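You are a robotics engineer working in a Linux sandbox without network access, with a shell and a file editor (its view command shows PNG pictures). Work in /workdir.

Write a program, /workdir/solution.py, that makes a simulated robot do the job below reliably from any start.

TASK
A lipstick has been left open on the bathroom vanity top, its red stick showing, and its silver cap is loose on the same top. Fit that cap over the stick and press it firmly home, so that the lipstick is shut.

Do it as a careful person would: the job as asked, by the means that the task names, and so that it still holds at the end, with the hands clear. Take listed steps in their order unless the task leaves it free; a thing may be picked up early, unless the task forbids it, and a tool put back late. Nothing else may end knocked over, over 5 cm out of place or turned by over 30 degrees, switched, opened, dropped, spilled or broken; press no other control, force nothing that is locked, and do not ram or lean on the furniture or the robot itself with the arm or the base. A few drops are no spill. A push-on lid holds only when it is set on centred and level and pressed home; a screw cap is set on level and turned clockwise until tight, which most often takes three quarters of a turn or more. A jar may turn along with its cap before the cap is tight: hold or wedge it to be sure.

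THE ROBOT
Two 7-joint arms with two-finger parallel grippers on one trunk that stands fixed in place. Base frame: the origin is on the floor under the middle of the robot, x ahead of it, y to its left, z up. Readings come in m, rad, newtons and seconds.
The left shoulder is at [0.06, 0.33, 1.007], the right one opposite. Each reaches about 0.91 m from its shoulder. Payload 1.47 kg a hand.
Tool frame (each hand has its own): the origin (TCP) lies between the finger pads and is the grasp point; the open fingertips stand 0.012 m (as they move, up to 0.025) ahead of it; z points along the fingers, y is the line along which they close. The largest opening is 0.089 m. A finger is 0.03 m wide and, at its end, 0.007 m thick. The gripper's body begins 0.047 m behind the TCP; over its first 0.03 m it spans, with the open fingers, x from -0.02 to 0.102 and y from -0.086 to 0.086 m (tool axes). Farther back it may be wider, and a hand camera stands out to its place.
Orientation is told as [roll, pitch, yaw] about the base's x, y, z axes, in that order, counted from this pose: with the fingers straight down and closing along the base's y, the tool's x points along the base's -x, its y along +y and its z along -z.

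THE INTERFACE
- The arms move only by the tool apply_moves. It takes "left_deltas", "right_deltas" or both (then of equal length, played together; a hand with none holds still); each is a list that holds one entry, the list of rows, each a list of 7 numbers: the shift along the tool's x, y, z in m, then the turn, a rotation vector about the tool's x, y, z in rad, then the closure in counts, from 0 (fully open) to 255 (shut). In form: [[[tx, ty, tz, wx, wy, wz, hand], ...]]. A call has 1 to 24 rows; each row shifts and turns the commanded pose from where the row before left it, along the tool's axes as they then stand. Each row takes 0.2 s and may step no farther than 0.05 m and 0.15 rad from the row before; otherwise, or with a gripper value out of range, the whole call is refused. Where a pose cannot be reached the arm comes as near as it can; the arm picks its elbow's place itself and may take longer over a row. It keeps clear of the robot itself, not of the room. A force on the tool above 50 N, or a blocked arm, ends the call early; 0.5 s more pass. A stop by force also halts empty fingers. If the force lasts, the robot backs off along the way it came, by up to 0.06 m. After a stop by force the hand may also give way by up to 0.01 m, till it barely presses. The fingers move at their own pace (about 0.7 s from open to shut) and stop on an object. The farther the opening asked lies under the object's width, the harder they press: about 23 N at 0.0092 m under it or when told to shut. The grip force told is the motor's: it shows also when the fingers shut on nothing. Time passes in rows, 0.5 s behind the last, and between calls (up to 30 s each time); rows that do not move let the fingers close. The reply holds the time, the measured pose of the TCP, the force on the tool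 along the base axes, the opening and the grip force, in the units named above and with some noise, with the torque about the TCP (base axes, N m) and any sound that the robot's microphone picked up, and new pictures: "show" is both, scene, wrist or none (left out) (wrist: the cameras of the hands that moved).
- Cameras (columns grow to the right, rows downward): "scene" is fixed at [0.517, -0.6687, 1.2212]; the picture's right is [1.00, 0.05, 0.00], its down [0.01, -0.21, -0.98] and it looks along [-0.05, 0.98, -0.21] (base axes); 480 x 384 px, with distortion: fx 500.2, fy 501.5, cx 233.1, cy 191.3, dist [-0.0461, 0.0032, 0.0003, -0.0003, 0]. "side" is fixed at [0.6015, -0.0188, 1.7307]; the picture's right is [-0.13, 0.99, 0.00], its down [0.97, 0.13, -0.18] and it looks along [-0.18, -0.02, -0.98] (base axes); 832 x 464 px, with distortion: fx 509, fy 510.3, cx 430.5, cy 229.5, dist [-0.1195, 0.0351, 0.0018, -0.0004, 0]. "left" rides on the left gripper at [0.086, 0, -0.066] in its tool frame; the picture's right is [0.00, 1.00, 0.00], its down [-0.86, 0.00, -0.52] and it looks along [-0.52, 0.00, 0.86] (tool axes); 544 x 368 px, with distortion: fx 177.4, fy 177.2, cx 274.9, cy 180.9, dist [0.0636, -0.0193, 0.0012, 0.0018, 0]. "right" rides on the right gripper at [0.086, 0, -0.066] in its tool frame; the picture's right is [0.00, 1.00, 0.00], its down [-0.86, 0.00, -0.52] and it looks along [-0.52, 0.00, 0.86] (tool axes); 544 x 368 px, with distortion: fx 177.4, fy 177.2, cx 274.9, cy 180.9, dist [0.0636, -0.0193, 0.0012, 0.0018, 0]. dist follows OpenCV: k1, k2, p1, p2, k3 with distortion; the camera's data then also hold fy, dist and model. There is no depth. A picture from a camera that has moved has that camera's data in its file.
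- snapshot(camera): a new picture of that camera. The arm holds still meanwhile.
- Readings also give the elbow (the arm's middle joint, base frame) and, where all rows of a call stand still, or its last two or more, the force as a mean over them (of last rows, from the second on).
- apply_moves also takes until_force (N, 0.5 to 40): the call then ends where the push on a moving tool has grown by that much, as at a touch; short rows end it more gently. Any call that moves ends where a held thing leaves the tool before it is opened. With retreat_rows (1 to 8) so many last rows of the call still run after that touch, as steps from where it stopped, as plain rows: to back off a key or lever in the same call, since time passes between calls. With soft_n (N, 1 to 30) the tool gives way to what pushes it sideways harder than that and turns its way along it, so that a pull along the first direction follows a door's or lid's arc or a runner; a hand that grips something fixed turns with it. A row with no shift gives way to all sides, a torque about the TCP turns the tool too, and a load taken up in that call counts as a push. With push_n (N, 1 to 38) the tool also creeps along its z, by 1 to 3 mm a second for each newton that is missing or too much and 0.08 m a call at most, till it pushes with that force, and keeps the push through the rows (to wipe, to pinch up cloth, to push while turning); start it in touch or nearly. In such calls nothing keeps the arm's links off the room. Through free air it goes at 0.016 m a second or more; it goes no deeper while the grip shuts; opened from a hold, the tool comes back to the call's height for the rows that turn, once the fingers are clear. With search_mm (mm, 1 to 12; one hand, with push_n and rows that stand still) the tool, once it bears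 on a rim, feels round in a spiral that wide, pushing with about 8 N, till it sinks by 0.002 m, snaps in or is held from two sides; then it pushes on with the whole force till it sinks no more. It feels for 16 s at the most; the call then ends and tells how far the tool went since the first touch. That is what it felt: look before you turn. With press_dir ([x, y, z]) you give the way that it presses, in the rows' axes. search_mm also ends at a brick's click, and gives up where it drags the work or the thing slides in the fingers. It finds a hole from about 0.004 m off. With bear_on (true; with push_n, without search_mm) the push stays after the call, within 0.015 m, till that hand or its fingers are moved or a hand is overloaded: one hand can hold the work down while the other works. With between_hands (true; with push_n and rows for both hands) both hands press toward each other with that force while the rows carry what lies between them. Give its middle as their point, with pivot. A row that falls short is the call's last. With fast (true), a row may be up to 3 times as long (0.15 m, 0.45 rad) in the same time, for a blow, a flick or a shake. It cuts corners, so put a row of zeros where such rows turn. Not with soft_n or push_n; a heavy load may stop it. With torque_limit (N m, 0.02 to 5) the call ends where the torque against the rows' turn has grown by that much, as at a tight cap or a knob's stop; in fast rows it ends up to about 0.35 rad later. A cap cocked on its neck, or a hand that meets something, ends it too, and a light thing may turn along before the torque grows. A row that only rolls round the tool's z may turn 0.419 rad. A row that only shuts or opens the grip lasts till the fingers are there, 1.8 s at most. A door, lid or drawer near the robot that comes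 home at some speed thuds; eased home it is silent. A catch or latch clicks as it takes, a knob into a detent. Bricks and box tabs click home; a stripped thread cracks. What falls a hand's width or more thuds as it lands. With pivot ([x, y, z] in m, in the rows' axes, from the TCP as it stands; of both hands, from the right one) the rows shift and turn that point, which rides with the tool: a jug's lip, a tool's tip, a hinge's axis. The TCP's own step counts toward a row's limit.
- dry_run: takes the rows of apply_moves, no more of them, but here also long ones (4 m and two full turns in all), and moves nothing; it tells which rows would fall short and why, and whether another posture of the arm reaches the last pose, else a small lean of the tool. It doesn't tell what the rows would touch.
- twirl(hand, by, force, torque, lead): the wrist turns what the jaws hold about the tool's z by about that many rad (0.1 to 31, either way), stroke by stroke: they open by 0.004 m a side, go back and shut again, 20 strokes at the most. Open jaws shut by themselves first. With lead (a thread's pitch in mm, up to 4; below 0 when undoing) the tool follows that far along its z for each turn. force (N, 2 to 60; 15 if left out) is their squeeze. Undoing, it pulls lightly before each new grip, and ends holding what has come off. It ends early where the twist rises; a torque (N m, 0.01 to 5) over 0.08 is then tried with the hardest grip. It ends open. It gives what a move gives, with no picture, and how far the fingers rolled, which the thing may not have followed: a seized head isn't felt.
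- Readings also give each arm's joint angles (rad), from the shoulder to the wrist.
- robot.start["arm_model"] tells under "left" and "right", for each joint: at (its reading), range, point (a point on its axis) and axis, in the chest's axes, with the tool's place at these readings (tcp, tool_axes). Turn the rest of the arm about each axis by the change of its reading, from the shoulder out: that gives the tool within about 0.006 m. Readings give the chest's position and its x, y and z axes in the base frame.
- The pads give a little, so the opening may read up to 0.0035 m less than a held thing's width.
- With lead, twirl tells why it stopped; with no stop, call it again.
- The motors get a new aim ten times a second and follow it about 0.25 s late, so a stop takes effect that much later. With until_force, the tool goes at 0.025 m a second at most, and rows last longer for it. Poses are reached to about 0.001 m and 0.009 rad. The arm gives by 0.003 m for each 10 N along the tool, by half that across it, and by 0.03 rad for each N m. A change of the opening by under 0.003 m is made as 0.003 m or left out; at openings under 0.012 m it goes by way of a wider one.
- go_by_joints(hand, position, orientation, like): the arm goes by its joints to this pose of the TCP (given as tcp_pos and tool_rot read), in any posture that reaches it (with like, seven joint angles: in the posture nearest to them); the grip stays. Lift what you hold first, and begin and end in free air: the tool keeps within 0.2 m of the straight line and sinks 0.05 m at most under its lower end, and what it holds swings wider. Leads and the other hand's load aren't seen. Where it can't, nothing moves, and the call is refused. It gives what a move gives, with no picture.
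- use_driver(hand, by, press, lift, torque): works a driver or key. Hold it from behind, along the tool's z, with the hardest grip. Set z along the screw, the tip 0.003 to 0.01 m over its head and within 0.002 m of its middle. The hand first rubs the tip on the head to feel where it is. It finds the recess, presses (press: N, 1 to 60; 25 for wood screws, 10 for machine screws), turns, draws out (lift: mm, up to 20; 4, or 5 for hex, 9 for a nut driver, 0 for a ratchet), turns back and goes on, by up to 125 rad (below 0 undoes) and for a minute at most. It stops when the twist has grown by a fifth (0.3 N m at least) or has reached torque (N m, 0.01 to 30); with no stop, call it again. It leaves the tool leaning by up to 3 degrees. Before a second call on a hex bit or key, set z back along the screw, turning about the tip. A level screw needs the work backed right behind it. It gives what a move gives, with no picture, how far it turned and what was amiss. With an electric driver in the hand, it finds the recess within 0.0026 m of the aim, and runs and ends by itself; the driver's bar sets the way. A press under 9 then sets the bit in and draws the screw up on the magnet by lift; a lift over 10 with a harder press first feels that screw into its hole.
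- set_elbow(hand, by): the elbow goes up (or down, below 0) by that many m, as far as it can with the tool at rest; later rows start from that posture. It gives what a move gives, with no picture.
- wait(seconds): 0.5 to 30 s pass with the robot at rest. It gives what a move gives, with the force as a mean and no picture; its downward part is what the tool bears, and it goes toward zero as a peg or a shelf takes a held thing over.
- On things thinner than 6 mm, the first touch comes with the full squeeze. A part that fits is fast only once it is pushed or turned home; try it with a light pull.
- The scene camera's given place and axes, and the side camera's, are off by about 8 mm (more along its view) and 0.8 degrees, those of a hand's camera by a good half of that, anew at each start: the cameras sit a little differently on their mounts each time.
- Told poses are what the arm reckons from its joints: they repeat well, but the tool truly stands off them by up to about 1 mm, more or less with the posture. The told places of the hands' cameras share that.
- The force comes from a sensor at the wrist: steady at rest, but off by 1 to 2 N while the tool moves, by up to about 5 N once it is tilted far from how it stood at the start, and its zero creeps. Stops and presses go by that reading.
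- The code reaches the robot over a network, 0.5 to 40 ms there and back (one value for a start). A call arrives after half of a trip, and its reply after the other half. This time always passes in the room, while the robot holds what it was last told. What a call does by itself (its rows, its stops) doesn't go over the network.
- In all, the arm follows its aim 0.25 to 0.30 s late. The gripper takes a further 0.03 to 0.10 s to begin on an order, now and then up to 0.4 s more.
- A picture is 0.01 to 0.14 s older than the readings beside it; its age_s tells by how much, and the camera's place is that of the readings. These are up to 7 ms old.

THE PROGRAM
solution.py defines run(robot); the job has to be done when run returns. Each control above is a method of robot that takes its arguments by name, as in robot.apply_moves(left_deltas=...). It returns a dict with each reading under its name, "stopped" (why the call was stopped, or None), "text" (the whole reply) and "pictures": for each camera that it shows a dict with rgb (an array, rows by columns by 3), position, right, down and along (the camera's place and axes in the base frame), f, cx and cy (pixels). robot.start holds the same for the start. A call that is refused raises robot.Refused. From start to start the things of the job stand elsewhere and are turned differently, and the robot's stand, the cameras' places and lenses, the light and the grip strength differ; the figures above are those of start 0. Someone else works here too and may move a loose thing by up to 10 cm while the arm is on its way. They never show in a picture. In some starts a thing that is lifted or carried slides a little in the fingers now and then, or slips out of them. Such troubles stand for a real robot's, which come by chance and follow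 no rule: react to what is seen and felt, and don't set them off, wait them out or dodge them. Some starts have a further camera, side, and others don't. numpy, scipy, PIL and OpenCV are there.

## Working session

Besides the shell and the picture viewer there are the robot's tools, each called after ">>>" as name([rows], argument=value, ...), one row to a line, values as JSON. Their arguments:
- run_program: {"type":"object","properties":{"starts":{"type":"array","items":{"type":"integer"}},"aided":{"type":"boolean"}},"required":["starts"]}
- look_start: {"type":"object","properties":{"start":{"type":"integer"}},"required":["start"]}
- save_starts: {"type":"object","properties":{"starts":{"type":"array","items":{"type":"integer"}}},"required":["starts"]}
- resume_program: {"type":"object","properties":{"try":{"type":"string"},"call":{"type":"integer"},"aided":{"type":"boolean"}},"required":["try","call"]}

Start 0 reads:
t: 0.0
left_tcp_pos: [0.3709, 0.127, 1.1556]
left_tool_rot: [-0.002, -0.002, -0.004]
left_contact_force: [0.0, 0.0, 0.0]
left_torque: [0.0, 0.0, 0.0]
left_opening: 0.0889
left_gripper_force: 0.1
left_joint angles: [0.929, -0.333, -0.271, 1.82, -0.087, 1.641, -2.478]
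left_elbow: [0.043, 0.3771, 1.3001]
right_tcp_pos: [0.364, -0.1443, 1.1877]
right_tool_rot: [0.0, 0.0, 0.0]
right_contact_force: [0.0, 0.0, 0.0]
right_torque: [0.0, 0.0, 0.0]
right_opening: 0.0889
right_gripper_force: 0.0
right_joint angles: [1.138, -0.372, -0.426, 1.728, -0.154, 1.752, -2.431]
right_elbow: [0.054, -0.395, 1.2968]
chest position: [0.0, 0.0002, 1.007]
chest axes: [[1.0, -0.0002, 0.0], [0.0002, 1.0, 0.0], [0.0, 0.0, 1.0]]
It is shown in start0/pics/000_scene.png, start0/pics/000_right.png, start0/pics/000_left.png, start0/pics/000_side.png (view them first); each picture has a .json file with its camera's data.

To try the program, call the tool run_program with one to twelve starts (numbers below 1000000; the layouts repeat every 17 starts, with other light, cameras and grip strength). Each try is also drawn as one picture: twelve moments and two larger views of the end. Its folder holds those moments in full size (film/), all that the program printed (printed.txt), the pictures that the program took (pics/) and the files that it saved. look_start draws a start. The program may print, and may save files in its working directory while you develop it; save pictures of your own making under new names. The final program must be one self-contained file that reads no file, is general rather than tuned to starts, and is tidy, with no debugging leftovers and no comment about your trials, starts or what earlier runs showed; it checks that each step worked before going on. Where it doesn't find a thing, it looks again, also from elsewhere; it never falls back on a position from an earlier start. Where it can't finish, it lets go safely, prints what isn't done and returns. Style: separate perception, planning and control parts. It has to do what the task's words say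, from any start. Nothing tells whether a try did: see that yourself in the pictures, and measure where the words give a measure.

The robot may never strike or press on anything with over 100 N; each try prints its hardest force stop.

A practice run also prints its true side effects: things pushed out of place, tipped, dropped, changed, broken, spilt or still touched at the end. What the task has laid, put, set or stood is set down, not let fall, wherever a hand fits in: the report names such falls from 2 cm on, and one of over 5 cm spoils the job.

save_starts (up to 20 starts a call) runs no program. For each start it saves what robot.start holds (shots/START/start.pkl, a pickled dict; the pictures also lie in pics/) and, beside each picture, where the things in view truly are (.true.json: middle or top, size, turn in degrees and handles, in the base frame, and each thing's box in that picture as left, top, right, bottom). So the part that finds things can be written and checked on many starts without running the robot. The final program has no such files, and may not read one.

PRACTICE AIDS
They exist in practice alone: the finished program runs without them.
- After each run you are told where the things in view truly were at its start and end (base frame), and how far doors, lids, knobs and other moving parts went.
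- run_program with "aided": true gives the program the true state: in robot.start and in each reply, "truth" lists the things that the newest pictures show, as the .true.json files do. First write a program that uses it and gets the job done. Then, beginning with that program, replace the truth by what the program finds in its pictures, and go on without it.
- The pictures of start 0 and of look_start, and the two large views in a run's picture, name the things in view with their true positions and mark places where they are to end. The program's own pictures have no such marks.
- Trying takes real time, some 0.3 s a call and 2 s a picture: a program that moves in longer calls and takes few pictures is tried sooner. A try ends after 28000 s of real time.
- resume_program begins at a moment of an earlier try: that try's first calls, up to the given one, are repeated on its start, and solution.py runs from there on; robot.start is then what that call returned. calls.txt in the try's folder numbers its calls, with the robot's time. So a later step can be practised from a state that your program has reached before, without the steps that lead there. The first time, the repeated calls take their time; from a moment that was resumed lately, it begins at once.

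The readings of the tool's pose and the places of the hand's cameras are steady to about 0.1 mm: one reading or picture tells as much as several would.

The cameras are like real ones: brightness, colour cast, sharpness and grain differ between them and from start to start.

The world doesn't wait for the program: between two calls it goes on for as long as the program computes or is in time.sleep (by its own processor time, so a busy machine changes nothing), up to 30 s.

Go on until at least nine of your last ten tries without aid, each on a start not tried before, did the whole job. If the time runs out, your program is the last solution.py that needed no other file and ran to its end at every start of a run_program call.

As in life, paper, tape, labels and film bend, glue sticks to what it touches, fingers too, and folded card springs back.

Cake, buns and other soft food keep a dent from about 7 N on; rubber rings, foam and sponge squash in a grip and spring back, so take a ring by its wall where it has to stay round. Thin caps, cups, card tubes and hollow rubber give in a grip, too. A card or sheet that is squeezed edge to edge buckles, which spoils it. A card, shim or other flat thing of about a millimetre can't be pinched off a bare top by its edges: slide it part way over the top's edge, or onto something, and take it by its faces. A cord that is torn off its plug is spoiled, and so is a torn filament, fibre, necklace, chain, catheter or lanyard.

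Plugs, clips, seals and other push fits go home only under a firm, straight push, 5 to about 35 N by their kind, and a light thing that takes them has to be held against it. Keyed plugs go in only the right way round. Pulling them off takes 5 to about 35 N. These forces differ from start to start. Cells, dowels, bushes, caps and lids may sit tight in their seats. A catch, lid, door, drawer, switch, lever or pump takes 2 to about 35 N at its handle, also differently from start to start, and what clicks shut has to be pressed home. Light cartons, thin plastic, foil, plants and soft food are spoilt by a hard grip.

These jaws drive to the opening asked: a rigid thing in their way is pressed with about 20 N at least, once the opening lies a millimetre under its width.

```bash
cd /workdir; ls -laR . | head -60; for f in start0/pics/*.json; do echo $f; cat $f; echo; done; nproc; free -g; python3 -c "import cv2, numpy, scipy, sys; print(cv2.__version__, numpy.__version__, scipy.__version__, sys.version)"; pip list 2>/dev/null
```

```text
.:
total 16
drwxr-xr-x  4 agent agent 4096 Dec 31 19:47 .
drwxr-xr-x 22 root  root  4096 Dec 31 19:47 ..
drwxr-xr-x  2 agent agent 4096 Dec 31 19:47 pics
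drwxr-xr-x  3 agent agent 4096 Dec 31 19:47 start0

./pics:
total 8
drwxr-xr-x 2 agent agent 4096 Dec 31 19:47 .
drwxr-xr-x 4 agent agent 4096 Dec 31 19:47 ..

./start0:
total 12
drwxr-xr-x 3 agent agent 4096 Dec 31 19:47 .
drwxr-xr-x 4 agent agent 4096 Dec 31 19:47 ..
drwxr-xr-x 2 agent agent 4096 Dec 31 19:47 pics

./start0/pics:
total 1276
drwxr-xr-x 2 agent agent   4096 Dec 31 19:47 .
drwxr-xr-x 3 agent agent   4096 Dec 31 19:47 ..
-rw-r--r-- 1 agent agent    273 Jan  1  1970 000_left.json
-rw-r--r-- 1 agent agent 256669 Jan  1  1970 000_left.png
-rw-r--r-- 1 agent agent    275 Jan  1  1970 000_right.json
-rw-r--r-- 1 agent agent 271058 Jan  1  1970 000_right.png
-rw-r--r-- 1 agent agent    274 Jan  1  1970 000_scene.json
-rw-r--r-- 1 agent agent 252140 Jan  1  1970 000_scene.png
-rw-r--r-- 1 agent agent    278 Jan  1  1970 000_side.json
-rw-r--r-- 1 agent agent 495297 Jan  1  1970 000_side.png
start0/pics/000_left.json
{"position": [0.285, 0.1267, 1.222], "right": [0.0037, 1.0, -0.0016], "down": [0.8549, -0.0023, 0.5189], "along": [0.5189, -0.0032, -0.8549], "f": 177.4, "cx": 274.9, "cy": 180.9, "fy": 177.2, "dist": [0.0636, -0.0193, 0.0012, 0.0018, 0], "model": "radial", "age_s": 0.037}
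start0/pics/000_right.json
{"position": [0.2777, -0.1448, 1.2534], "right": [-0.0001, 1.0, -0.0003], "down": [0.8552, 0.0002, 0.5183], "along": [0.5183, -0.0003, -0.8552], "f": 177.4, "cx": 274.9, "cy": 180.9, "fy": 177.2, "dist": [0.0636, -0.0193, 0.0012, 0.0018, 0], "model": "radial", "age_s": 0.03}
start0/pics/000_scene.json
{"position": [0.517, -0.6687, 1.2212], "right": [0.9986, 0.0522, 0.0], "down": [0.0111, -0.212, -0.9772], "along": [-0.051, 0.9759, -0.2122], "f": 500.2, "cx": 233.1, "cy": 191.3, "fy": 501.5, "dist": [-0.0461, 0.0032, 0.0003, -0.0003, 0], "model": "radial", "age_s": 0.095}
start0/pics/000_side.json
{"position": [0.6015, -0.0188, 1.7307], "right": [-0.1348, 0.9909, 0.0], "down": [0.9746, 0.1326, -0.1805], "along": [-0.1788, -0.0243, -0.9836], "f": 509.0, "cx": 430.5, "cy": 229.5, "fy": 510.3, "dist": [-0.1195, 0.0351, 0.0018, -0.0004, 0], "model": "radial", "age_s": 0.061}
2
               total        used        free      shared  buff/cache   available
Mem:               3           0           3           0           0           3
Swap:              0           0           0
4.12.0 2.3.5 1.16.1 3.13.15 (main, Aug  5 2026, 12:25:43) [GCC 15.3.0]
```

View /workdir/start0/pics/000_scene.png

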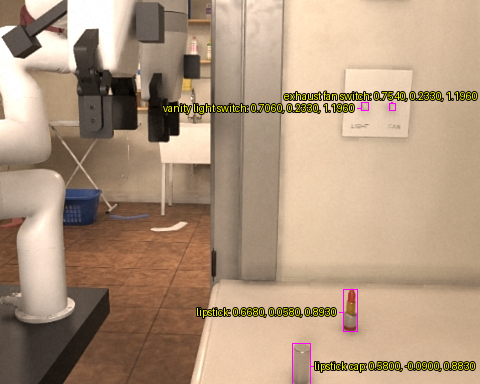

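View /workdir/start0/pics/000_right.png

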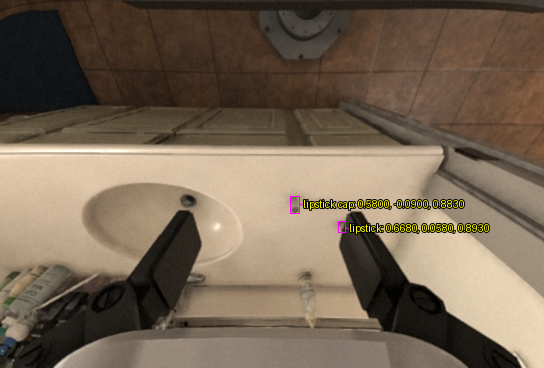

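View /workdir/start0/pics/000_left.png

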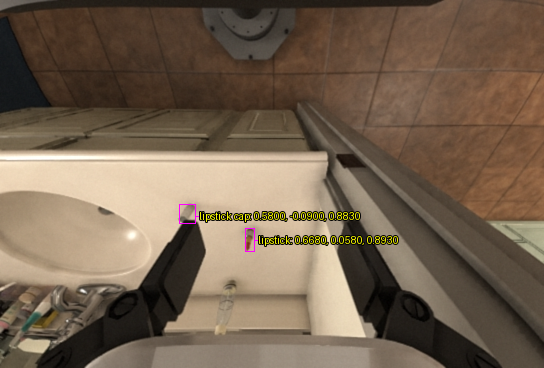

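View /workdir/start0/pics/000_side.png

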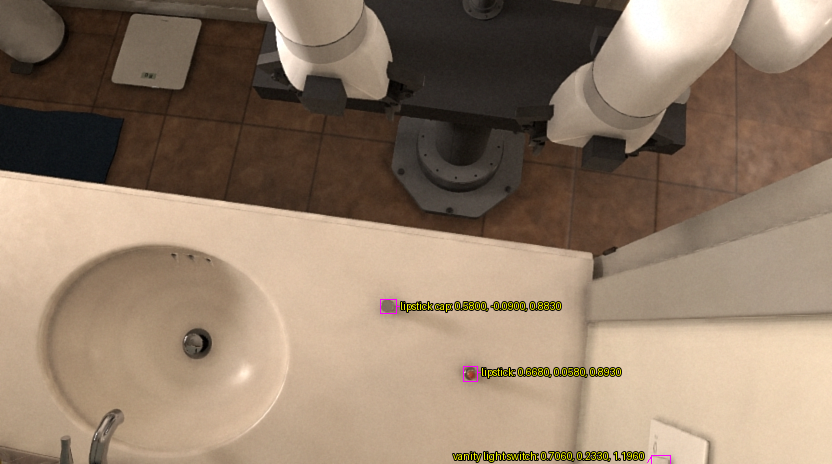

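>>> save_starts(starts=[0,1,2,3,4,5,6,7,8,9,10,11,12,13,14,15,16])

```text
shots/0: start.pkl, pics/000_scene.true.json, pics/000_right.true.json, pics/000_left.true.json, pics/000_side.true.json
shots/1: start.pkl, pics/000_scene.true.json, pics/000_right.true.json, pics/000_left.true.json, pics/000_side.true.json
shots/2: start.pkl, pics/000_scene.true.json, pics/000_right.true.json, pics/000_left.true.json, pics/000_side.true.json
shots/3: start.pkl, pics/000_scene.true.json, pics/000_right.true.json, pics/000_left.true.json, pics/000_side.true.json
shots/4: start.pkl, pics/000_scene.true.json, pics/000_right.true.json, pics/000_left.true.json, pics/000_side.true.json
shots/5: start.pkl, pics/000_scene.true.json, pics/000_right.true.json, pics/000_left.true.json, pics/000_side.true.json
shots/6: start.pkl, pics/000_scene.true.json, pics/000_right.true.json, pics/000_left.true.json, pics/000_side.true.json
shots/7: start.pkl, pics/000_scene.true.json, pics/000_right.true.json, pics/000_left.true.json, pics/000_side.true.json
shots/8: start.pkl, pics/000_scene.true.json, pics/000_right.true.json, pics/000_left.true.json, pics/000_side.true.json
shots/9: start.pkl, pics/000_scene.true.json, pics/000_right.true.json, pics/000_left.true.json, pics/000_side.true.json
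shots/10: start.pkl, pics/000_scene.true.json, pics/000_right.true.json, pics/000_left.true.json, pics/000_side.true.json
shots/11: start.pkl, pics/000_scene.true.json, pics/000_right.true.json, pics/000_left.true.json, pics/000_side.true.json
shots/12: start.pkl, pics/000_scene.true.json, pics/000_right.true.json, pics/000_left.true.json, pics/000_side.true.json
shots/13: start.pkl, pics/000_scene.true.json, pics/000_right.true.json, pics/000_left.true.json, pics/000_side.true.json
shots/14: start.pkl, pics/000_scene.true.json, pics/000_right.true.json, pics/000_left.true.json, pics/000_side.true.json
shots/15: start.pkl, pics/000_scene.true.json, pics/000_right.true.json, pics/000_left.true.json, pics/000_side.true.json
shots/16: start.pkl, pics/000_scene.true.json, pics/000_right.true.json, pics/000_left.true.json, pics/000_side.true.json
```

```bash
cd /workdir; ls shots/0 shots/0/pics; cat shots/0/pics/000_scene.true.json; echo; cat shots/0/pics/000_left.true.json; echo; python3 -c "
import pickle
s=pickle.load(open('shots/0/start.pkl','rb'))
for k,v in s.items():
    if k=='pictures':
        for c,p in v.items(): print(c,{kk:(vv if kk!='rgb' else vv.shape) for kk,vv in p.items()})
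    else: print(k,repr(v))
"
```

```text
shots/0:
pics
start.pkl

shots/0/pics:
000_left.json
000_left.png
000_left.true.json
000_right.json
000_right.png
000_right.true.json
000_scene.json
000_scene.png
000_scene.true.json
000_side.json
000_side.png
000_side.true.json
{"time_s": 0.0, "things": [{"name": "lipstick", "centre": [0.668, 0.058, 0.893], "size": [0.021, 0.021, 0.066], "yaw": -74.0, "tilt": 0, "foot_top_z": [0.86, 0.926], "box": [343, 289, 357, 331]}, {"name": "vanity light switch", "centre": [0.706, 0.233, 1.196], "handles": [[0.706, 0.23, 1.194]], "moves": "turns", "axis": [-1.0, 0.0, 0.0], "pivot": [0.706, 0.244, 1.2], "now": -0.0, "shut_open": [0.0, 44.0], "box": [361, 102, 368, 110]}, {"name": "lipstick cap", "centre": [0.58, -0.09, 0.883], "size": [0.021, 0.021, 0.047], "yaw": -90.0, "tilt": 0, "foot_top_z": [0.86, 0.907], "box": [292, 343, 310, 386]}, {"name": "exhaust fan switch", "centre": [0.754, 0.233, 1.196], "handles": [[0.754, 0.23, 1.194]], "moves": "turns", "axis": [-1.0, 0.0, 0.0], "pivot": [0.754, 0.244, 1.2], "now": -0.0, "shut_open": [0.0, 44.0], "box": [389, 103, 395, 110]}]}
{"time_s": 0.0, "things": [{"name": "lipstick", "centre": [0.668, 0.058, 0.893], "size": [0.021, 0.021, 0.066], "yaw": -74.0, "tilt": 0, "foot_top_z": [0.86, 0.926], "box": [245, 228, 254, 251]}, {"name": "vanity light switch", "centre": [0.706, 0.233, 1.196], "handles": [[0.706, 0.23, 1.194]], "moves": "turns", "axis": [-1.0, 0.0, 0.0], "pivot": [0.706, 0.244, 1.2], "now": -0.0, "shut_open": [0.0, 44.0]}, {"name": "lipstick cap", "centre": [0.58, -0.09, 0.883], "size": [0.021, 0.021, 0.047], "yaw": -90.0, "tilt": 0, "foot_top_z": [0.86, 0.907], "box": [179, 204, 195, 223]}, {"name": "exhaust fan switch", "centre": [0.754, 0.233, 1.196], "handles": [[0.754, 0.23, 1.194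]], "moves": "turns", "axis": [-1.0, 0.0, 0.0], "pivot": [0.754, 0.244, 1.2], "now": -0.0, "shut_open": [0.0, 44.0]}]}
stopped None
text 't: 0.0\nleft_tcp_pos: [0.3709, 0.127, 1.1556]\nleft_tool_rot: [-0.002, -0.002, -0.004]\nleft_contact_force: [0.0, 0.0, 0.0]\nleft_torque: [0.0, 0.0, 0.0]\nleft_opening: 0.0889\nleft_gripper_force: 0.1\nleft_joint angles: [0.929, -0.333, -0.271, 1.82, -0.087, 1.641, -2.478]\nleft_elbow: [0.043, 0.3771, 1.3001]\nright_tcp_pos: [0.364, -0.1443, 1.1877]\nright_tool_rot: [0.0, 0.0, 0.0]\nright_contact_force: [0.0, 0.0, 0.0]\nright_torque: [0.0, 0.0, 0.0]\nright_opening: 0.0889\nright_gripper_force: 0.0\nright_joint angles: [1.138, -0.372, -0.426, 1.728, -0.154, 1.752, -2.431]\nright_elbow: [0.054, -0.395, 1.2968]\nchest position: [0.0, 0.0002, 1.007]\nchest axes: [[1.0, -0.0002, 0.0], [0.0002, 1.0, 0.0], [0.0, 0.0, 1.0]]'
t 0.0
left_tcp_pos [0.3709, 0.127, 1.1556]
left_tool_rot [-0.002, -0.002, -0.004]
left_contact_force [0.0, 0.0, 0.0]
left_torque [0.0, 0.0, 0.0]
left_opening 0.0889
left_gripper_force 0.1
left_joint angles [0.929, -0.333, -0.271, 1.82, -0.087, 1.641, -2.478]
left_elbow [0.043, 0.3771, 1.3001]
right_tcp_pos [0.364, -0.1443, 1.1877]
right_tool_rot [0.0, 0.0, 0.0]
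right_contact_force [0.0, 0.0, 0.0]
right_torque [0.0, 0.0, 0.0]
right_opening 0.0889
right_gripper_force 0.0
right_joint angles [1.138, -0.372, -0.426, 1.728, -0.154, 1.752, -2.431]
right_elbow [0.054, -0.395, 1.2968]
chest position [0.0, 0.0002, 1.007]
chest axes [[1.0, -0.0002, 0.0], [0.0002, 1.0, 0.0], [0.0, 0.0, 1.0]]
scene {'position': array([ 0.517 , -0.6687,  1.2212]), 'right': array([0.9986, 0.0522, 0.    ]), 'down': array([ 0.0111, -0.212 , -0.9772]), 'along': array([-0.051 ,  0.9759, -0.2122]), 'f': 500.2, 'cx': 233.1, 'cy': 191.3, 'fy': 501.5, 'dist': array([-0.0461,  0.0032,  0.0003, -0.0003,  0.    ]), 'model': 'radial', 'age_s': 0.095, 'rgb': (384, 480, 3)}
right {'position': array([ 0.2777, -0.1448,  1.2534]), 'right': array([-1.e-04,  1.e+00, -3.e-04]), 'down': array([8.552e-01, 2.000e-04, 5.183e-01]), 'along': array([ 5.183e-01, -3.000e-04, -8.552e-01]), 'f': 177.4, 'cx': 274.9, 'cy': 180.9, 'fy': 177.2, 'dist': array([ 0.0636, -0.0193,  0.0012,  0.0018,  0.    ]), 'model': 'radial', 'age_s': 0.03, 'rgb': (368, 544, 3)}
left {'position': array([0.285 , 0.1267, 1.222 ]), 'right': array([ 0.0037,  1.    , -0.0016]), 'down': array([ 0.8549, -0.0023,  0.5189]), 'along': array([ 0.5189, -0.0032, -0.8549]), 'f': 177.4, 'cx': 274.9, 'cy': 180.9, 'fy': 177.2, 'dist': array([ 0.0636, -0.0193,  0.0012,  0.0018,  0.    ]), 'model': 'radial', 'age_s': 0.037, 'rgb': (368, 544, 3)}
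side {'position': array([ 0.6015, -0.0188,  1.7307]), 'right': array([-0.1348,  0.9909,  0.    ]), 'down': array([ 0.9746,  0.1326, -0.1805]), 'along': array([-0.1788, -0.0243, -0.9836]), 'f': 509.0, 'cx': 430.5, 'cy': 229.5, 'fy': 510.3, 'dist': array([-0.1195,  0.0351,  0.0018, -0.0004,  0.    ]), 'model': 'radial', 'age_s': 0.061, 'rgb': (464, 832, 3)}
arm_model {'left': {'at': [0.92939, -0.33283, -0.27053, 1.81985, -0.08709, 1.64148, -2.47837], 'range': [[-3.05433, 3.05433], [-2.02458, 2.05949], [-3.05433, 3.05433], [-0.05236, 3.15905], [-3.05433, 3.05433], [-1.65806, 3.10669], [-3.05433, 3.05433]], 'point': [[0.06, 0.33, 0.0], [0.06, 0.33, 0.0], [0.0027, 0.4067, 0.2769], [0.0426, 0.3768, 0.2934], [0.3108, 0.1743, 0.3952], [0.3108, 0.1743, 0.3952], [0.3707, 0.1272, 0.2983]], 'axis': [[0.0, 0.0, -1.0], [0.8012, 0.5984, 0.0], [0.1955, -0.2618, -0.9451], [0.621, 0.7789, -0.0873], [-0.7838, 0.6168, -0.0722], [0.6184, 0.7858, -0.0005], [-0.001, 0.0014, 1.0]], 'slides': [False, False, False, False, False, False, False], 'tcp': [0.3708, 0.127, 0.1485], 'tool_axes': [[-1.0, 0.0035, -0.001], [0.0035, 1.0, -0.0014], [0.001, -0.0014, -1.0]]}, 'right': {'at': [1.13865, -0.37193, -0.42621, 1.72805, -0.15359, 1.75249, -2.43142], 'range': [[-3.05433, 3.05433], [-2.02458, 2.05949], [-3.05433, 3.05433], [-0.05236, 3.15905], [-3.05433, 3.05433], [-1.65806, 3.10669], [-3.05433, 3.05433]], 'point': [[0.06, -0.33, 0.0], [0.06, -0.33, 0.0], [0.0154, -0.4267, 0.273], [0.0538, -0.3953, 0.2903], [0.3064, -0.1937, 0.4276], [0.3064, -0.1937, 0.4276], [0.364, -0.1441, 0.3306]], 'axis': [[0.0, 0.0, 1.0], [-0.9081, 0.4189, 0.0], [-0.1522, -0.3299, 0.9317], [-0.6654, 0.7312, 0.1502], [0.7456, 0.6414, 0.1809], [-0.6521, 0.7581, -0.0002], [0.0002, 0.0, -1.0]], 'slides': [False, False, False, False,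 False, False, False], 'tcp': [0.364, -0.1441, 0.1808], 'tool_axes': [[-1.0, -0.0002, -0.0002], [-0.0002, 1.0, 0.0], [0.0002, 0.0, -1.0]]}}
```

```bash
cd /workdir; python3 -c "
import pickle,json,glob
for i in range(17):
    s=pickle.load(open(f'shots/{i}/start.pkl','rb'))
    print('----',i,s['left_tcp_pos'],s['right_tcp_pos'],s['left_tool_rot'],s['chest position'], list(s['pictures']), s['pictures']['scene']['position'])
    seen={}
    for f in glob.glob(f'shots/{i}/pics/*.true.json'):
        d=json.load(open(f))
        th=d if isinstance(d,list) else d.get('things',d)
        for t in th:
            seen.setdefault(t['name'],[t,[]])[1].append(f.split('_')[-1][:-10])
    for n,(t,c) in seen.items(): print('   ',{k:v for k,v in t.items() if k!='box'},c)
"
```

```text
---- 0 [0.3709, 0.127, 1.1556] [0.364, -0.1443, 1.1877] [-0.002, -0.002, -0.004] [0.0, 0.0002, 1.007] ['scene', 'right', 'left', 'side'] [ 0.517  -0.6687  1.2212]
    {'name': 'lipstick', 'centre': [0.668, 0.058, 0.893], 'size': [0.021, 0.021, 0.066], 'yaw': -74.0, 'tilt': 0, 'foot_top_z': [0.86, 0.926]} ['side', 'scene', 'right', 'left']
    {'name': 'vanity light switch', 'centre': [0.706, 0.233, 1.196], 'handles': [[0.706, 0.23, 1.194]], 'moves': 'turns', 'axis': [-1.0, 0.0, 0.0], 'pivot': [0.706, 0.244, 1.2], 'now': -0.0, 'shut_open': [0.0, 44.0]} ['side', 'scene', 'right', 'left']
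    {'name': 'lipstick cap', 'centre': [0.58, -0.09, 0.883], 'size': [0.021, 0.021, 0.047], 'yaw': -90.0, 'tilt': 0, 'foot_top_z': [0.86, 0.907]} ['side', 'scene', 'right', 'left']
    {'name': 'exhaust fan switch', 'centre': [0.754, 0.233, 1.196], 'handles': [[0.754, 0.23, 1.194]], 'moves': 'turns', 'axis': [-1.0, 0.0, 0.0], 'pivot': [0.754, 0.244, 1.2], 'now': -0.0, 'shut_open': [0.0, 44.0]} ['side', 'scene', 'right', 'left']
---- 1 [0.3364, 0.2007, 1.15] [0.3748, -0.1127, 1.108] [0.005, 0.0, 0.0] [-0.0001, -0.0, 1.0071] ['scene', 'right', 'left', 'side'] [ 0.513  -0.5999  1.2757]
    {'name': 'lipstick', 'centre': [0.643, 0.064, 0.893], 'size': [0.021, 0.021, 0.066], 'yaw': -170.0, 'tilt': 0, 'foot_top_z': [0.86, 0.926]} ['side', 'scene', 'right', 'left']
    {'name': 'lipstick cap', 'centre': [0.58, -0.04, 0.883], 'size': [0.021, 0.021, 0.047], 'yaw': -90.0, 'tilt': 0, 'foot_top_z': [0.86, 0.907]} ['side', 'scene', 'right', 'left']
    {'name': 'vanity light switch', 'centre': [0.706, 0.283, 1.196], 'handles': [[0.706, 0.28, 1.194]], 'moves': 'turns', 'axis': [-1.0, 0.0, 0.0], 'pivot': [0.706, 0.294, 1.2], 'now': -0.0, 'shut_open': [0.0, 44.0]} ['side', 'scene', 'right', 'left']
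    {'name': 'left tip-out tray', 'centre': [0.473, -0.223, 0.717], 'handles': [[0.467, -0.223, 0.783]], 'moves': 'turns', 'axis': [0.0, -1.0, 0.0], 'pivot': [0.467, 0.3, 0.655], 'now': -0.0, 'shut_open': [0.0, 40.0]} ['side', 'scene', 'right', 'left']
    {'name': 'exhaust fan switch', 'centre': [0.754, 0.283, 1.196], 'handles': [[0.754, 0.28, 1.194]], 'moves': 'turns', 'axis': [-1.0, 0.0, 0.0], 'pivot': [0.754, 0.294, 1.2], 'now': -0.0, 'shut_open': [0.0, 44.0]} ['side', 'scene', 'right', 'left']
---- 2 [0.376, 0.1098, 1.1757] [0.3609, -0.1525, 1.1042] [0.004, 0.002, 0.0] [-0.0001, -0.0001, 1.007] ['scene', 'right', 'left', 'side'] [ 0.5326 -0.6621  1.331 ]
    {'name': 'lipstick', 'centre': [0.735, -0.018, 0.893], 'size': [0.021, 0.021, 0.066], 'yaw': -86.0, 'tilt': 0, 'foot_top_z': [0.86, 0.926]} ['side', 'scene', 'right', 'left']
    {'name': 'lipstick cap', 'centre': [0.58, -0.04, 0.883], 'size': [0.021, 0.021, 0.047], 'yaw': -90.0, 'tilt': 0, 'foot_top_z': [0.86, 0.907]} ['side', 'scene', 'right', 'left']
    {'name': 'vanity light switch', 'centre': [0.706, 0.283, 1.196], 'handles': [[0.706, 0.28, 1.194]], 'moves': 'turns', 'axis': [-1.0, 0.0, 0.0], 'pivot': [0.706, 0.294, 1.2], 'now': -0.0, 'shut_open': [0.0, 44.0]} ['side', 'scene', 'right', 'left']
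    {'name': 'left tip-out tray', 'centre': [0.473, -0.223, 0.717], 'handles': [[0.467, -0.223, 0.783]], 'moves': 'turns', 'axis': [0.0, -1.0, 0.0], 'pivot': [0.467, 0.3, 0.655], 'now': -0.0, 'shut_open': [0.0, 40.0]} ['side', 'scene', 'right', 'left']
    {'name': 'exhaust fan switch', 'centre': [0.754, 0.283, 1.196], 'handles': [[0.754, 0.28, 1.194]], 'moves': 'turns', 'axis': [-1.0, 0.0, 0.0], 'pivot': [0.754, 0.294, 1.2], 'now': -0.0, 'shut_open': [0.0, 44.0]} ['side', 'scene', 'right', 'left']
---- 3 [0.3494, 0.1763, 1.122] [0.3603, -0.1528, 1.1685] [0.0, 0.0, 0.0] [-0.0, 0.0001, 1.007] ['scene', 'right', 'left', 'side'] [ 0.7596 -0.6325  1.2415]
    {'name': 'lipstick', 'centre': [0.734, 0.032, 0.893], 'size': [0.021, 0.021, 0.066], 'yaw': 173.0, 'tilt': 0, 'foot_top_z': [0.86, 0.926]} ['side', 'scene', 'right', 'left']
    {'name': 'lipstick cap', 'centre': [0.58, -0.09, 0.883], 'size': [0.021, 0.021, 0.047], 'yaw': -90.0, 'tilt': 0, 'foot_top_z': [0.86, 0.907]} ['side', 'scene', 'right', 'left']
    {'name': 'vanity light switch', 'centre': [0.706, 0.233, 1.196], 'handles': [[0.706, 0.23, 1.194]], 'moves': 'turns', 'axis': [-1.0, 0.0, 0.0], 'pivot': [0.706, 0.244, 1.2], 'now': -0.0, 'shut_open': [0.0, 44.0]} ['side', 'scene', 'right', 'left']
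    {'name': 'exhaust fan switch', 'centre': [0.754, 0.233, 1.196], 'handles': [[0.754, 0.23, 1.194]], 'moves': 'turns', 'axis': [-1.0, 0.0, 0.0], 'pivot': [0.754, 0.244, 1.2], 'now': -0.0, 'shut_open': [0.0, 44.0]} ['side', 'scene', 'right', 'left']
---- 4 [0.3739, 0.1163, 1.1254] [0.3621, -0.15, 1.2112] [0.002, 0.0, 0.0] [0.0001, -0.0001, 1.0069] ['scene', 'right', 'left', 'side'] [ 0.8552 -0.4929  1.2825]
    {'name': 'lipstick', 'centre': [0.572, 0.002, 0.893], 'size': [0.021, 0.021, 0.066], 'yaw': 14.0, 'tilt': 0, 'foot_top_z': [0.86, 0.926]} ['side', 'scene', 'right', 'left']
    {'name': 'vanity light switch', 'centre': [0.706, 0.233, 1.196], 'handles': [[0.706, 0.23, 1.194]], 'moves': 'turns', 'axis': [-1.0, 0.0, 0.0], 'pivot': [0.706, 0.244, 1.2], 'now': -0.0, 'shut_open': [0.0, 44.0]} ['side', 'scene', 'right', 'left']
    {'name': 'lipstick cap', 'centre': [0.58, -0.09, 0.883], 'size': [0.021, 0.021, 0.047], 'yaw': -90.0, 'tilt': 0, 'foot_top_z': [0.86, 0.907]} ['side', 'scene', 'right', 'left']
---- 5 [0.3485, 0.1792, 1.1724] [0.3649, -0.1417, 1.1785] [0.0, 0.0, 0.0] [-0.0002, -0.0, 1.0071] ['scene', 'right', 'left', 'side'] [ 0.7277 -0.5917  1.2104]
    {'name': 'lipstick', 'centre': [0.613, 0.077, 0.893], 'size': [0.021, 0.021, 0.066], 'yaw': 136.0, 'tilt': 0, 'foot_top_z': [0.86, 0.926]} ['side', 'scene', 'right', 'left']
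    {'name': 'vanity light switch', 'centre': [0.706, 0.283, 1.196], 'handles': [[0.706, 0.28, 1.194]], 'moves': 'turns', 'axis': [-1.0, 0.0, 0.0], 'pivot': [0.706, 0.294, 1.2], 'now': -0.0, 'shut_open': [0.0, 44.0]} ['side', 'scene', 'right', 'left']
    {'name': 'lipstick cap', 'centre': [0.58, -0.04, 0.883], 'size': [0.021, 0.021, 0.047], 'yaw': -90.0, 'tilt': 0, 'foot_top_z': [0.86, 0.907]} ['side', 'scene', 'right', 'left']
    {'name': 'exhaust fan switch', 'centre': [0.754, 0.283, 1.196], 'handles': [[0.754, 0.28, 1.194]], 'moves': 'turns', 'axis': [-1.0, 0.0, 0.0], 'pivot': [0.754, 0.294, 1.2], 'now': -0.0, 'shut_open': [0.0, 44.0]} ['side', 'scene', 'right', 'left']
---- 6 [0.4121, 0.211, 1.1422] [0.3674, -0.1361, 1.1444] [0.0, 0.0, 0.0] [0.0001, -0.0001, 1.007] ['scene', 'right', 'left', 'side'] [ 0.2505 -0.5529  1.2655]
    {'name': 'lipstick', 'centre': [0.554, 0.026, 0.893], 'size': [0.021, 0.021, 0.066], 'yaw': -27.0, 'tilt': 0, 'foot_top_z': [0.86, 0.926]} ['side', 'scene', 'right', 'left']
    {'name': 'vanity light switch', 'centre': [0.706, 0.283, 1.196], 'handles': [[0.706, 0.28, 1.194]], 'moves': 'turns', 'axis': [-1.0, 0.0, 0.0], 'pivot': [0.706, 0.294, 1.2], 'now': -0.0, 'shut_open': [0.0, 44.0]} ['side', 'scene', 'right', 'left']
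    {'name': 'lipstick cap', 'centre': [0.58, -0.04, 0.883], 'size': [0.021, 0.021, 0.047], 'yaw': -90.0, 'tilt': 0, 'foot_top_z': [0.86, 0.907]} ['side', 'scene', 'right', 'left']
    {'name': 'exhaust fan switch', 'centre': [0.754, 0.283, 1.196], 'handles': [[0.754, 0.28, 1.194]], 'moves': 'turns', 'axis': [-1.0, 0.0, 0.0], 'pivot': [0.754, 0.294, 1.2], 'now': -0.0, 'shut_open': [0.0, 44.0]} ['side', 'scene', 'right', 'left']
    {'name': 'left tip-out tray', 'centre': [0.473, -0.223, 0.717], 'handles': [[0.467, -0.223, 0.783]], 'moves': 'turns', 'axis': [0.0, -1.0, 0.0], 'pivot': [0.467, 0.3, 0.655], 'now': -0.0, 'shut_open': [0.0, 40.0]} ['side', 'scene', 'right', 'left']
---- 7 [0.3683, 0.1332, 1.2028] [0.3494, -0.1759, 1.1851] [0.0, 0.0, 0.0] [-0.0, 0.0001, 1.007] ['scene', 'right', 'left', 'side'] [ 0.8104 -0.6182  1.3323]
    {'name': 'lipstick', 'centre': [0.729, 0.04, 0.893], 'size': [0.021, 0.021, 0.066], 'yaw': -179.0, 'tilt': 0, 'foot_top_z': [0.86, 0.926]} ['side', 'scene', 'right', 'left']
    {'name': 'vanity light switch', 'centre': [0.706, 0.283, 1.196], 'handles': [[0.706, 0.28, 1.194]], 'moves': 'turns', 'axis': [-1.0, 0.0, 0.0], 'pivot': [0.706, 0.294, 1.2], 'now': -0.0, 'shut_open': [0.0, 44.0]} ['side', 'scene', 'right', 'left']
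    {'name': 'lipstick cap', 'centre': [0.58, -0.04, 0.883], 'size': [0.021, 0.021, 0.047], 'yaw': -90.0, 'tilt': 0, 'foot_top_z': [0.86, 0.907]} ['side', 'scene', 'right', 'left']
    {'name': 'exhaust fan switch', 'centre': [0.754, 0.283, 1.196], 'handles': [[0.754, 0.28, 1.194]], 'moves': 'turns', 'axis': [-1.0, 0.0, 0.0], 'pivot': [0.754, 0.294, 1.2], 'now': -0.0, 'shut_open': [0.0, 44.0]} ['side', 'scene', 'right', 'left']
---- 8 [0.3549, 0.1654, 1.1488] [0.3621, -0.1491, 1.1264] [0.0, 0.0, 0.0] [0.0001, -0.0, 1.007] ['scene', 'right', 'left', 'side'] [0.1508 0.5515 1.3295]
    {'name': 'lipstick', 'centre': [0.671, 0.048, 0.893], 'size': [0.021, 0.021, 0.066], 'yaw': 61.0, 'tilt': 0, 'foot_top_z': [0.86, 0.926]} ['side', 'scene', 'right', 'left']
    {'name': 'lipstick cap', 'centre': [0.53, 0.01, 0.883], 'size': [0.021, 0.021, 0.047], 'yaw': -90.0, 'tilt': 0, 'foot_top_z': [0.86, 0.907]} ['side', 'scene', 'right', 'left']
    {'name': 'vanity light switch', 'centre': [0.656, 0.333, 1.196], 'handles': [[0.656, 0.33, 1.194]], 'moves': 'turns', 'axis': [-1.0, 0.0, 0.0], 'pivot': [0.656, 0.344, 1.2], 'now': -0.0, 'shut_open': [0.0, 44.0]} ['side', 'scene', 'right', 'left']
    {'name': 'exhaust fan switch', 'centre': [0.704, 0.333, 1.196], 'handles': [[0.704, 0.33, 1.194]], 'moves': 'turns', 'axis': [-1.0, 0.0, 0.0], 'pivot': [0.704, 0.344, 1.2], 'now': -0.0, 'shut_open': [0.0, 44.0]} ['side', 'scene', 'right', 'left']
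    {'name': 'left tip-out tray', 'centre': [0.423, -0.173, 0.717], 'handles': [[0.417, -0.173, 0.783]], 'moves': 'turns', 'axis': [0.0, -1.0, 0.0], 'pivot': [0.417, 0.35, 0.655], 'now': -0.0, 'shut_open': [0.0, 40.0]} ['side', 'scene', 'right', 'left']
---- 9 [0.3695, 0.1276, 1.1531] [0.3749, -0.1123, 1.1197] [0.0, 0.002, -0.002] [0.0002, -0.0, 1.007] ['scene', 'right', 'left', 'side'] [ 0.8743 -0.5689  1.158 ]
    {'name': 'lipstick', 'centre': [0.698, 0.043, 0.893], 'size': [0.021, 0.021, 0.066], 'yaw': -65.0, 'tilt': 0, 'foot_top_z': [0.86, 0.926]} ['side', 'scene', 'right', 'left']
    {'name': 'lipstick cap', 'centre': [0.58, -0.04, 0.883], 'size': [0.021, 0.021, 0.047], 'yaw': -90.0, 'tilt': 0, 'foot_top_z': [0.86, 0.907]} ['side', 'scene', 'right', 'left']
    {'name': 'vanity light switch', 'centre': [0.706, 0.283, 1.196], 'handles': [[0.706, 0.28, 1.194]], 'moves': 'turns', 'axis': [-1.0, 0.0, 0.0], 'pivot': [0.706, 0.294, 1.2], 'now': -0.0, 'shut_open': [0.0, 44.0]} ['side', 'scene', 'right', 'left']
    {'name': 'exhaust fan switch', 'centre': [0.754, 0.283, 1.196], 'handles': [[0.754, 0.28, 1.194]], 'moves': 'turns', 'axis': [-1.0, 0.0, 0.0], 'pivot': [0.754, 0.294, 1.2], 'now': -0.0, 'shut_open': [0.0, 44.0]} ['side', 'scene', 'right', 'left']
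    {'name': 'left tip-out tray', 'centre': [0.473, -0.222, 0.717], 'handles': [[0.467, -0.222, 0.783]], 'moves': 'turns', 'axis': [0.0, -1.0, 0.0], 'pivot': [0.467, 0.3, 0.655], 'now': -0.0, 'shut_open': [0.0, 40.0]} ['side', 'scene', 'right', 'left']
---- 10 [0.3572, 0.1597, 1.1677] [0.3529, -0.1696, 1.1523] [0.0, 0.0, 0.0] [0.0001, 0.0, 1.007] ['scene', 'right', 'left', 'side'] [ 0.7237 -0.6323  1.1648]
    {'name': 'lipstick', 'centre': [0.637, 0.057, 0.893], 'size': [0.021, 0.021, 0.066], 'yaw': 101.0, 'tilt': 0, 'foot_top_z': [0.86, 0.926]} ['side', 'scene', 'right', 'left']
    {'name': 'vanity light switch', 'centre': [0.706, 0.283, 1.196], 'handles': [[0.706, 0.28, 1.194]], 'moves': 'turns', 'axis': [-1.0, 0.0, 0.0], 'pivot': [0.706, 0.294, 1.2], 'now': -0.0, 'shut_open': [0.0, 44.0]} ['side', 'scene', 'right', 'left']
    {'name': 'lipstick cap', 'centre': [0.58, -0.04, 0.883], 'size': [0.021, 0.021, 0.047], 'yaw': -90.0, 'tilt': 0, 'foot_top_z': [0.86, 0.907]} ['side', 'scene', 'right', 'left']
    {'name': 'exhaust fan switch', 'centre': [0.754, 0.283, 1.196], 'handles': [[0.754, 0.28, 1.194]], 'moves': 'turns', 'axis': [-1.0, 0.0, 0.0], 'pivot': [0.754, 0.294, 1.2], 'now': -0.0, 'shut_open': [0.0, 44.0]} ['side', 'scene', 'right', 'left']
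---- 11 [0.3559, 0.163, 1.1973] [0.3685, -0.1324, 1.2019] [0.0, 0.0, 0.0] [-0.0, -0.0001, 1.0069] ['scene', 'right', 'left', 'side'] [ 0.7652 -0.4722  1.3105]
    {'name': 'lipstick', 'centre': [0.533, 0.053, 0.893], 'size': [0.021, 0.021, 0.066], 'yaw': 17.0, 'tilt': 0, 'foot_top_z': [0.86, 0.926]} ['side', 'scene', 'right', 'left']
    {'name': 'lipstick cap', 'centre': [0.58, 0.01, 0.883], 'size': [0.021, 0.021, 0.047], 'yaw': -90.0, 'tilt': 0, 'foot_top_z': [0.86, 0.907]} ['side', 'scene', 'right', 'left']
---- 12 [0.3166, 0.2304, 1.1974] [0.3734, -0.1175, 1.1856] [0.0, 0.0, -0.002] [0.0, -0.0001, 1.0069] ['scene', 'right', 'left', 'side'] [ 0.6259 -0.6426  1.2103]
    {'name': 'lipstick', 'centre': [0.698, 0.138, 0.893], 'size': [0.021, 0.021, 0.066], 'yaw': -117.0, 'tilt': 0, 'foot_top_z': [0.86, 0.926]} ['side', 'scene', 'right', 'left']
    {'name': 'vanity light switch', 'centre': [0.656, 0.333, 1.196], 'handles': [[0.656, 0.33, 1.194]], 'moves': 'turns', 'axis': [-1.0, 0.0, 0.0], 'pivot': [0.656, 0.344, 1.2], 'now': -0.0, 'shut_open': [0.0, 44.0]} ['side', 'scene', 'right', 'left']
    {'name': 'lipstick cap', 'centre': [0.53, 0.01, 0.883], 'size': [0.021, 0.021, 0.047], 'yaw': -90.0, 'tilt': 0, 'foot_top_z': [0.86, 0.907]} ['side', 'scene', 'right', 'left']
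    {'name': 'exhaust fan switch', 'centre': [0.704, 0.333, 1.196], 'handles': [[0.704, 0.33, 1.194]], 'moves': 'turns', 'axis': [-1.0, 0.0, 0.0], 'pivot': [0.704, 0.344, 1.2], 'now': -0.0, 'shut_open': [0.0, 44.0]} ['side', 'scene', 'right', 'left']
---- 13 [0.3678, 0.1342, 1.125] [0.3672, -0.137, 1.1187] [0.0, 0.0, -0.002] [0.0, 0.0002, 1.007] ['scene', 'right', 'left', 'side'] [ 0.5818 -0.6581  1.2481]
    {'name': 'lipstick', 'centre': [0.69, 0.064, 0.893], 'size': [0.021, 0.021, 0.066], 'yaw': -111.0, 'tilt': 0, 'foot_top_z': [0.86, 0.926]} ['side', 'scene', 'right', 'left']
    {'name': 'lipstick cap', 'centre': [0.58, -0.04, 0.883], 'size': [0.021, 0.021, 0.047], 'yaw': -90.0, 'tilt': 0, 'foot_top_z': [0.86, 0.907]} ['side', 'scene', 'right', 'left']
    {'name': 'vanity light switch', 'centre': [0.706, 0.283, 1.196], 'handles': [[0.706, 0.28, 1.194]], 'moves': 'turns', 'axis': [-1.0, 0.0, 0.0], 'pivot': [0.706, 0.294, 1.2], 'now': -0.0, 'shut_open': [0.0, 44.0]} ['side', 'scene', 'right', 'left']
    {'name': 'exhaust fan switch', 'centre': [0.754, 0.283, 1.196], 'handles': [[0.754, 0.28, 1.194]], 'moves': 'turns', 'axis': [-1.0, 0.0, 0.0], 'pivot': [0.754, 0.294, 1.2], 'now': -0.0, 'shut_open': [0.0, 44.0]} ['side', 'scene', 'right', 'left']
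    {'name': 'left tip-out tray', 'centre': [0.473, -0.223, 0.717], 'handles': [[0.467, -0.223, 0.783]], 'moves': 'turns', 'axis': [0.0, -1.0, 0.0], 'pivot': [0.467, 0.3, 0.655], 'now': -0.0, 'shut_open': [0.0, 40.0]} ['side', 'scene', 'right', 'left']
---- 14 [0.3307, 0.2102, 1.1967] [0.3175, -0.0448, 1.138] [0.0, 0.0, 0.0] [0.0, 0.0001, 1.0072] ['scene', 'right', 'left', 'side'] [ 0.7709 -0.451   1.2782]
    {'name': 'lipstick', 'centre': [0.561, 0.149, 0.893], 'size': [0.021, 0.021, 0.066], 'yaw': 120.0, 'tilt': 0, 'foot_top_z': [0.86, 0.926]} ['side', 'scene', 'right', 'left']
    {'name': 'lipstick cap', 'centre': [0.58, 0.01, 0.883], 'size': [0.021, 0.021, 0.047], 'yaw': -90.0, 'tilt': 0, 'foot_top_z': [0.86, 0.907]} ['side', 'scene', 'right', 'left']
---- 15 [0.3467, 0.182, 1.1397] [0.358, -0.1585, 1.1033] [0.0, 0.0, 0.0] [0.0, -0.0, 1.007] ['scene', 'right', 'left', 'side'] [-0.0358  0.8704  1.2489]
    {'name': 'lipstick', 'centre': [0.561, 0.021, 0.893], 'size': [0.021, 0.021, 0.066], 'yaw': 146.0, 'tilt': 0, 'foot_top_z': [0.86, 0.926]} ['side', 'scene', 'right', 'left']
    {'name': 'lipstick cap', 'centre': [0.58, -0.04, 0.883], 'size': [0.021, 0.021, 0.047], 'yaw': -90.0, 'tilt': 0, 'foot_top_z': [0.86, 0.907]} ['side', 'scene', 'right', 'left']
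    {'name': 'vanity light switch', 'centre': [0.706, 0.283, 1.196], 'handles': [[0.706, 0.28, 1.194]], 'moves': 'turns', 'axis': [-1.0, 0.0, 0.0], 'pivot': [0.706, 0.294, 1.2], 'now': -0.0, 'shut_open': [0.0, 44.0]} ['side', 'scene', 'right', 'left']
    {'name': 'left tip-out tray', 'centre': [0.473, -0.223, 0.717], 'handles': [[0.467, -0.223, 0.783]], 'moves': 'turns', 'axis': [0.0, -1.0, 0.0], 'pivot': [0.467, 0.3, 0.655], 'now': -0.0, 'shut_open': [0.0, 40.0]} ['side', 'scene', 'right', 'left']
    {'name': 'exhaust fan switch', 'centre': [0.754, 0.283, 1.196], 'handles': [[0.754, 0.28, 1.194]], 'moves': 'turns', 'axis': [-1.0, 0.0, 0.0], 'pivot': [0.754, 0.294, 1.2], 'now': -0.0, 'shut_open': [0.0, 44.0]} ['side', 'scene', 'right', 'left']
---- 16 [0.3662, 0.1385, 1.1811] [0.3652, -0.1417, 1.11] [0.0, 0.0, -0.002] [-0.0, -0.0001, 1.007] ['scene', 'right', 'left', 'side'] [ 0.7272 -0.6229  1.2277]
    {'name': 'lipstick', 'centre': [0.668, 0.068, 0.893], 'size': [0.021, 0.021, 0.066], 'yaw': -93.0, 'tilt': 0, 'foot_top_z': [0.86, 0.926]} ['side', 'scene', 'right', 'left']
    {'name': 'lipstick cap', 'centre': [0.58, -0.09, 0.883], 'size': [0.021, 0.021, 0.047], 'yaw': -90.0, 'tilt': 0, 'foot_top_z': [0.86, 0.907]} ['side', 'scene', 'right', 'left']
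    {'name': 'vanity light switch', 'centre': [0.706, 0.233, 1.196], 'handles': [[0.706, 0.23, 1.194]], 'moves': 'turns', 'axis': [-1.0, 0.0, 0.0], 'pivot': [0.706, 0.244, 1.2], 'now': -0.0, 'shut_open': [0.0, 44.0]} ['side', 'scene', 'right', 'left']
    {'name': 'exhaust fan switch', 'centre': [0.754, 0.233, 1.196], 'handles': [[0.754, 0.23, 1.194]], 'moves': 'turns', 'axis': [-1.0, 0.0, 0.0], 'pivot': [0.754, 0.244, 1.2], 'now': -0.0, 'shut_open': [0.0, 44.0]} ['side', 'scene', 'right', 'left']
    {'name': 'left tip-out tray', 'centre': [0.473, -0.273, 0.717], 'handles': [[0.467, -0.273, 0.783]], 'moves': 'turns', 'axis': [0.0, -1.0, 0.0], 'pivot': [0.467, 0.25, 0.655], 'now': -0.0, 'shut_open': [0.0, 40.0]} ['side', 'scene', 'right', 'left']
```

```bash
cd /workdir; mkdir -p dev view; cat > dev/mont.py <<'E'
import cv2,numpy as np,sys
def mont(ims,cols,size=None,labels=None):
    out=[]
    for i,im in enumerate(ims):
        if size: im=cv2.resize(im,size,interpolation=cv2.INTER_AREA if im.shape[1]>size[0] else cv2.INTER_CUBIC)
        im=im.copy()
        if labels: cv2.putText(im,str(labels[i]),(4,16),0,0.55,(0,255,255),2)
        out.append(im)
    while len(out)%cols: out.append(np.zeros_like(out[0]))
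    return np.vstack([np.hstack(out[i:i+cols]) for i in range(0,len(out),cols)])
E
cd dev; python3 -c "
from mont import *
for c,sz,cols in [('scene',(400,320),4),('left',(544,368),3),('right',(544,368),3),('side',(520,290),3)]:
    ims=[cv2.imread(f'../shots/{i}/pics/000_{c}.png') for i in range(17)]
    print([im.shape for im in ims])
    cv2.imwrite(f'../view/m_{c}.png',mont(ims[:12 if c!='scene' else 16],cols,sz,list(range(17))))
"
```

```text
[(384, 480, 3), (384, 480, 3), (384, 480, 3), (384, 480, 3), (384, 480, 3), (384, 480, 3), (384, 480, 3), (384, 480, 3), (384, 480, 3), (384, 480, 3), (384, 480, 3), (384, 480, 3), (384, 480, 3), (384, 480, 3), (384, 480, 3), (384, 480, 3), (384, 480, 3)]
[(368, 544, 3), (368, 544, 3), (368, 544, 3), (368, 544, 3), (368, 544, 3), (368, 544, 3), (368, 544, 3), (368, 544, 3), (368, 544, 3), (368, 544, 3), (368, 544, 3), (368, 544, 3), (368, 544, 3), (368, 544, 3), (368, 544, 3), (368, 544, 3), (368, 544, 3)]
[(368, 544, 3), (368, 544, 3), (368, 544, 3), (368, 544, 3), (368, 544, 3), (368, 544, 3), (368, 544, 3), (368, 544, 3), (368, 544, 3), (368, 544, 3), (368, 544, 3), (368, 544, 3), (368, 544, 3), (368, 544, 3), (368, 544, 3), (368, 544, 3), (368, 544, 3)]
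[(464, 832, 3), (464, 832, 3), (464, 832, 3), (464, 832, 3), (464, 832, 3), (464, 832, 3), (464, 832, 3), (464, 832, 3), (464, 832, 3), (464, 832, 3), (464, 832, 3), (464, 832, 3), (464, 832, 3), (464, 832, 3), (464, 832, 3), (464, 832, 3), (464, 832, 3)]
```

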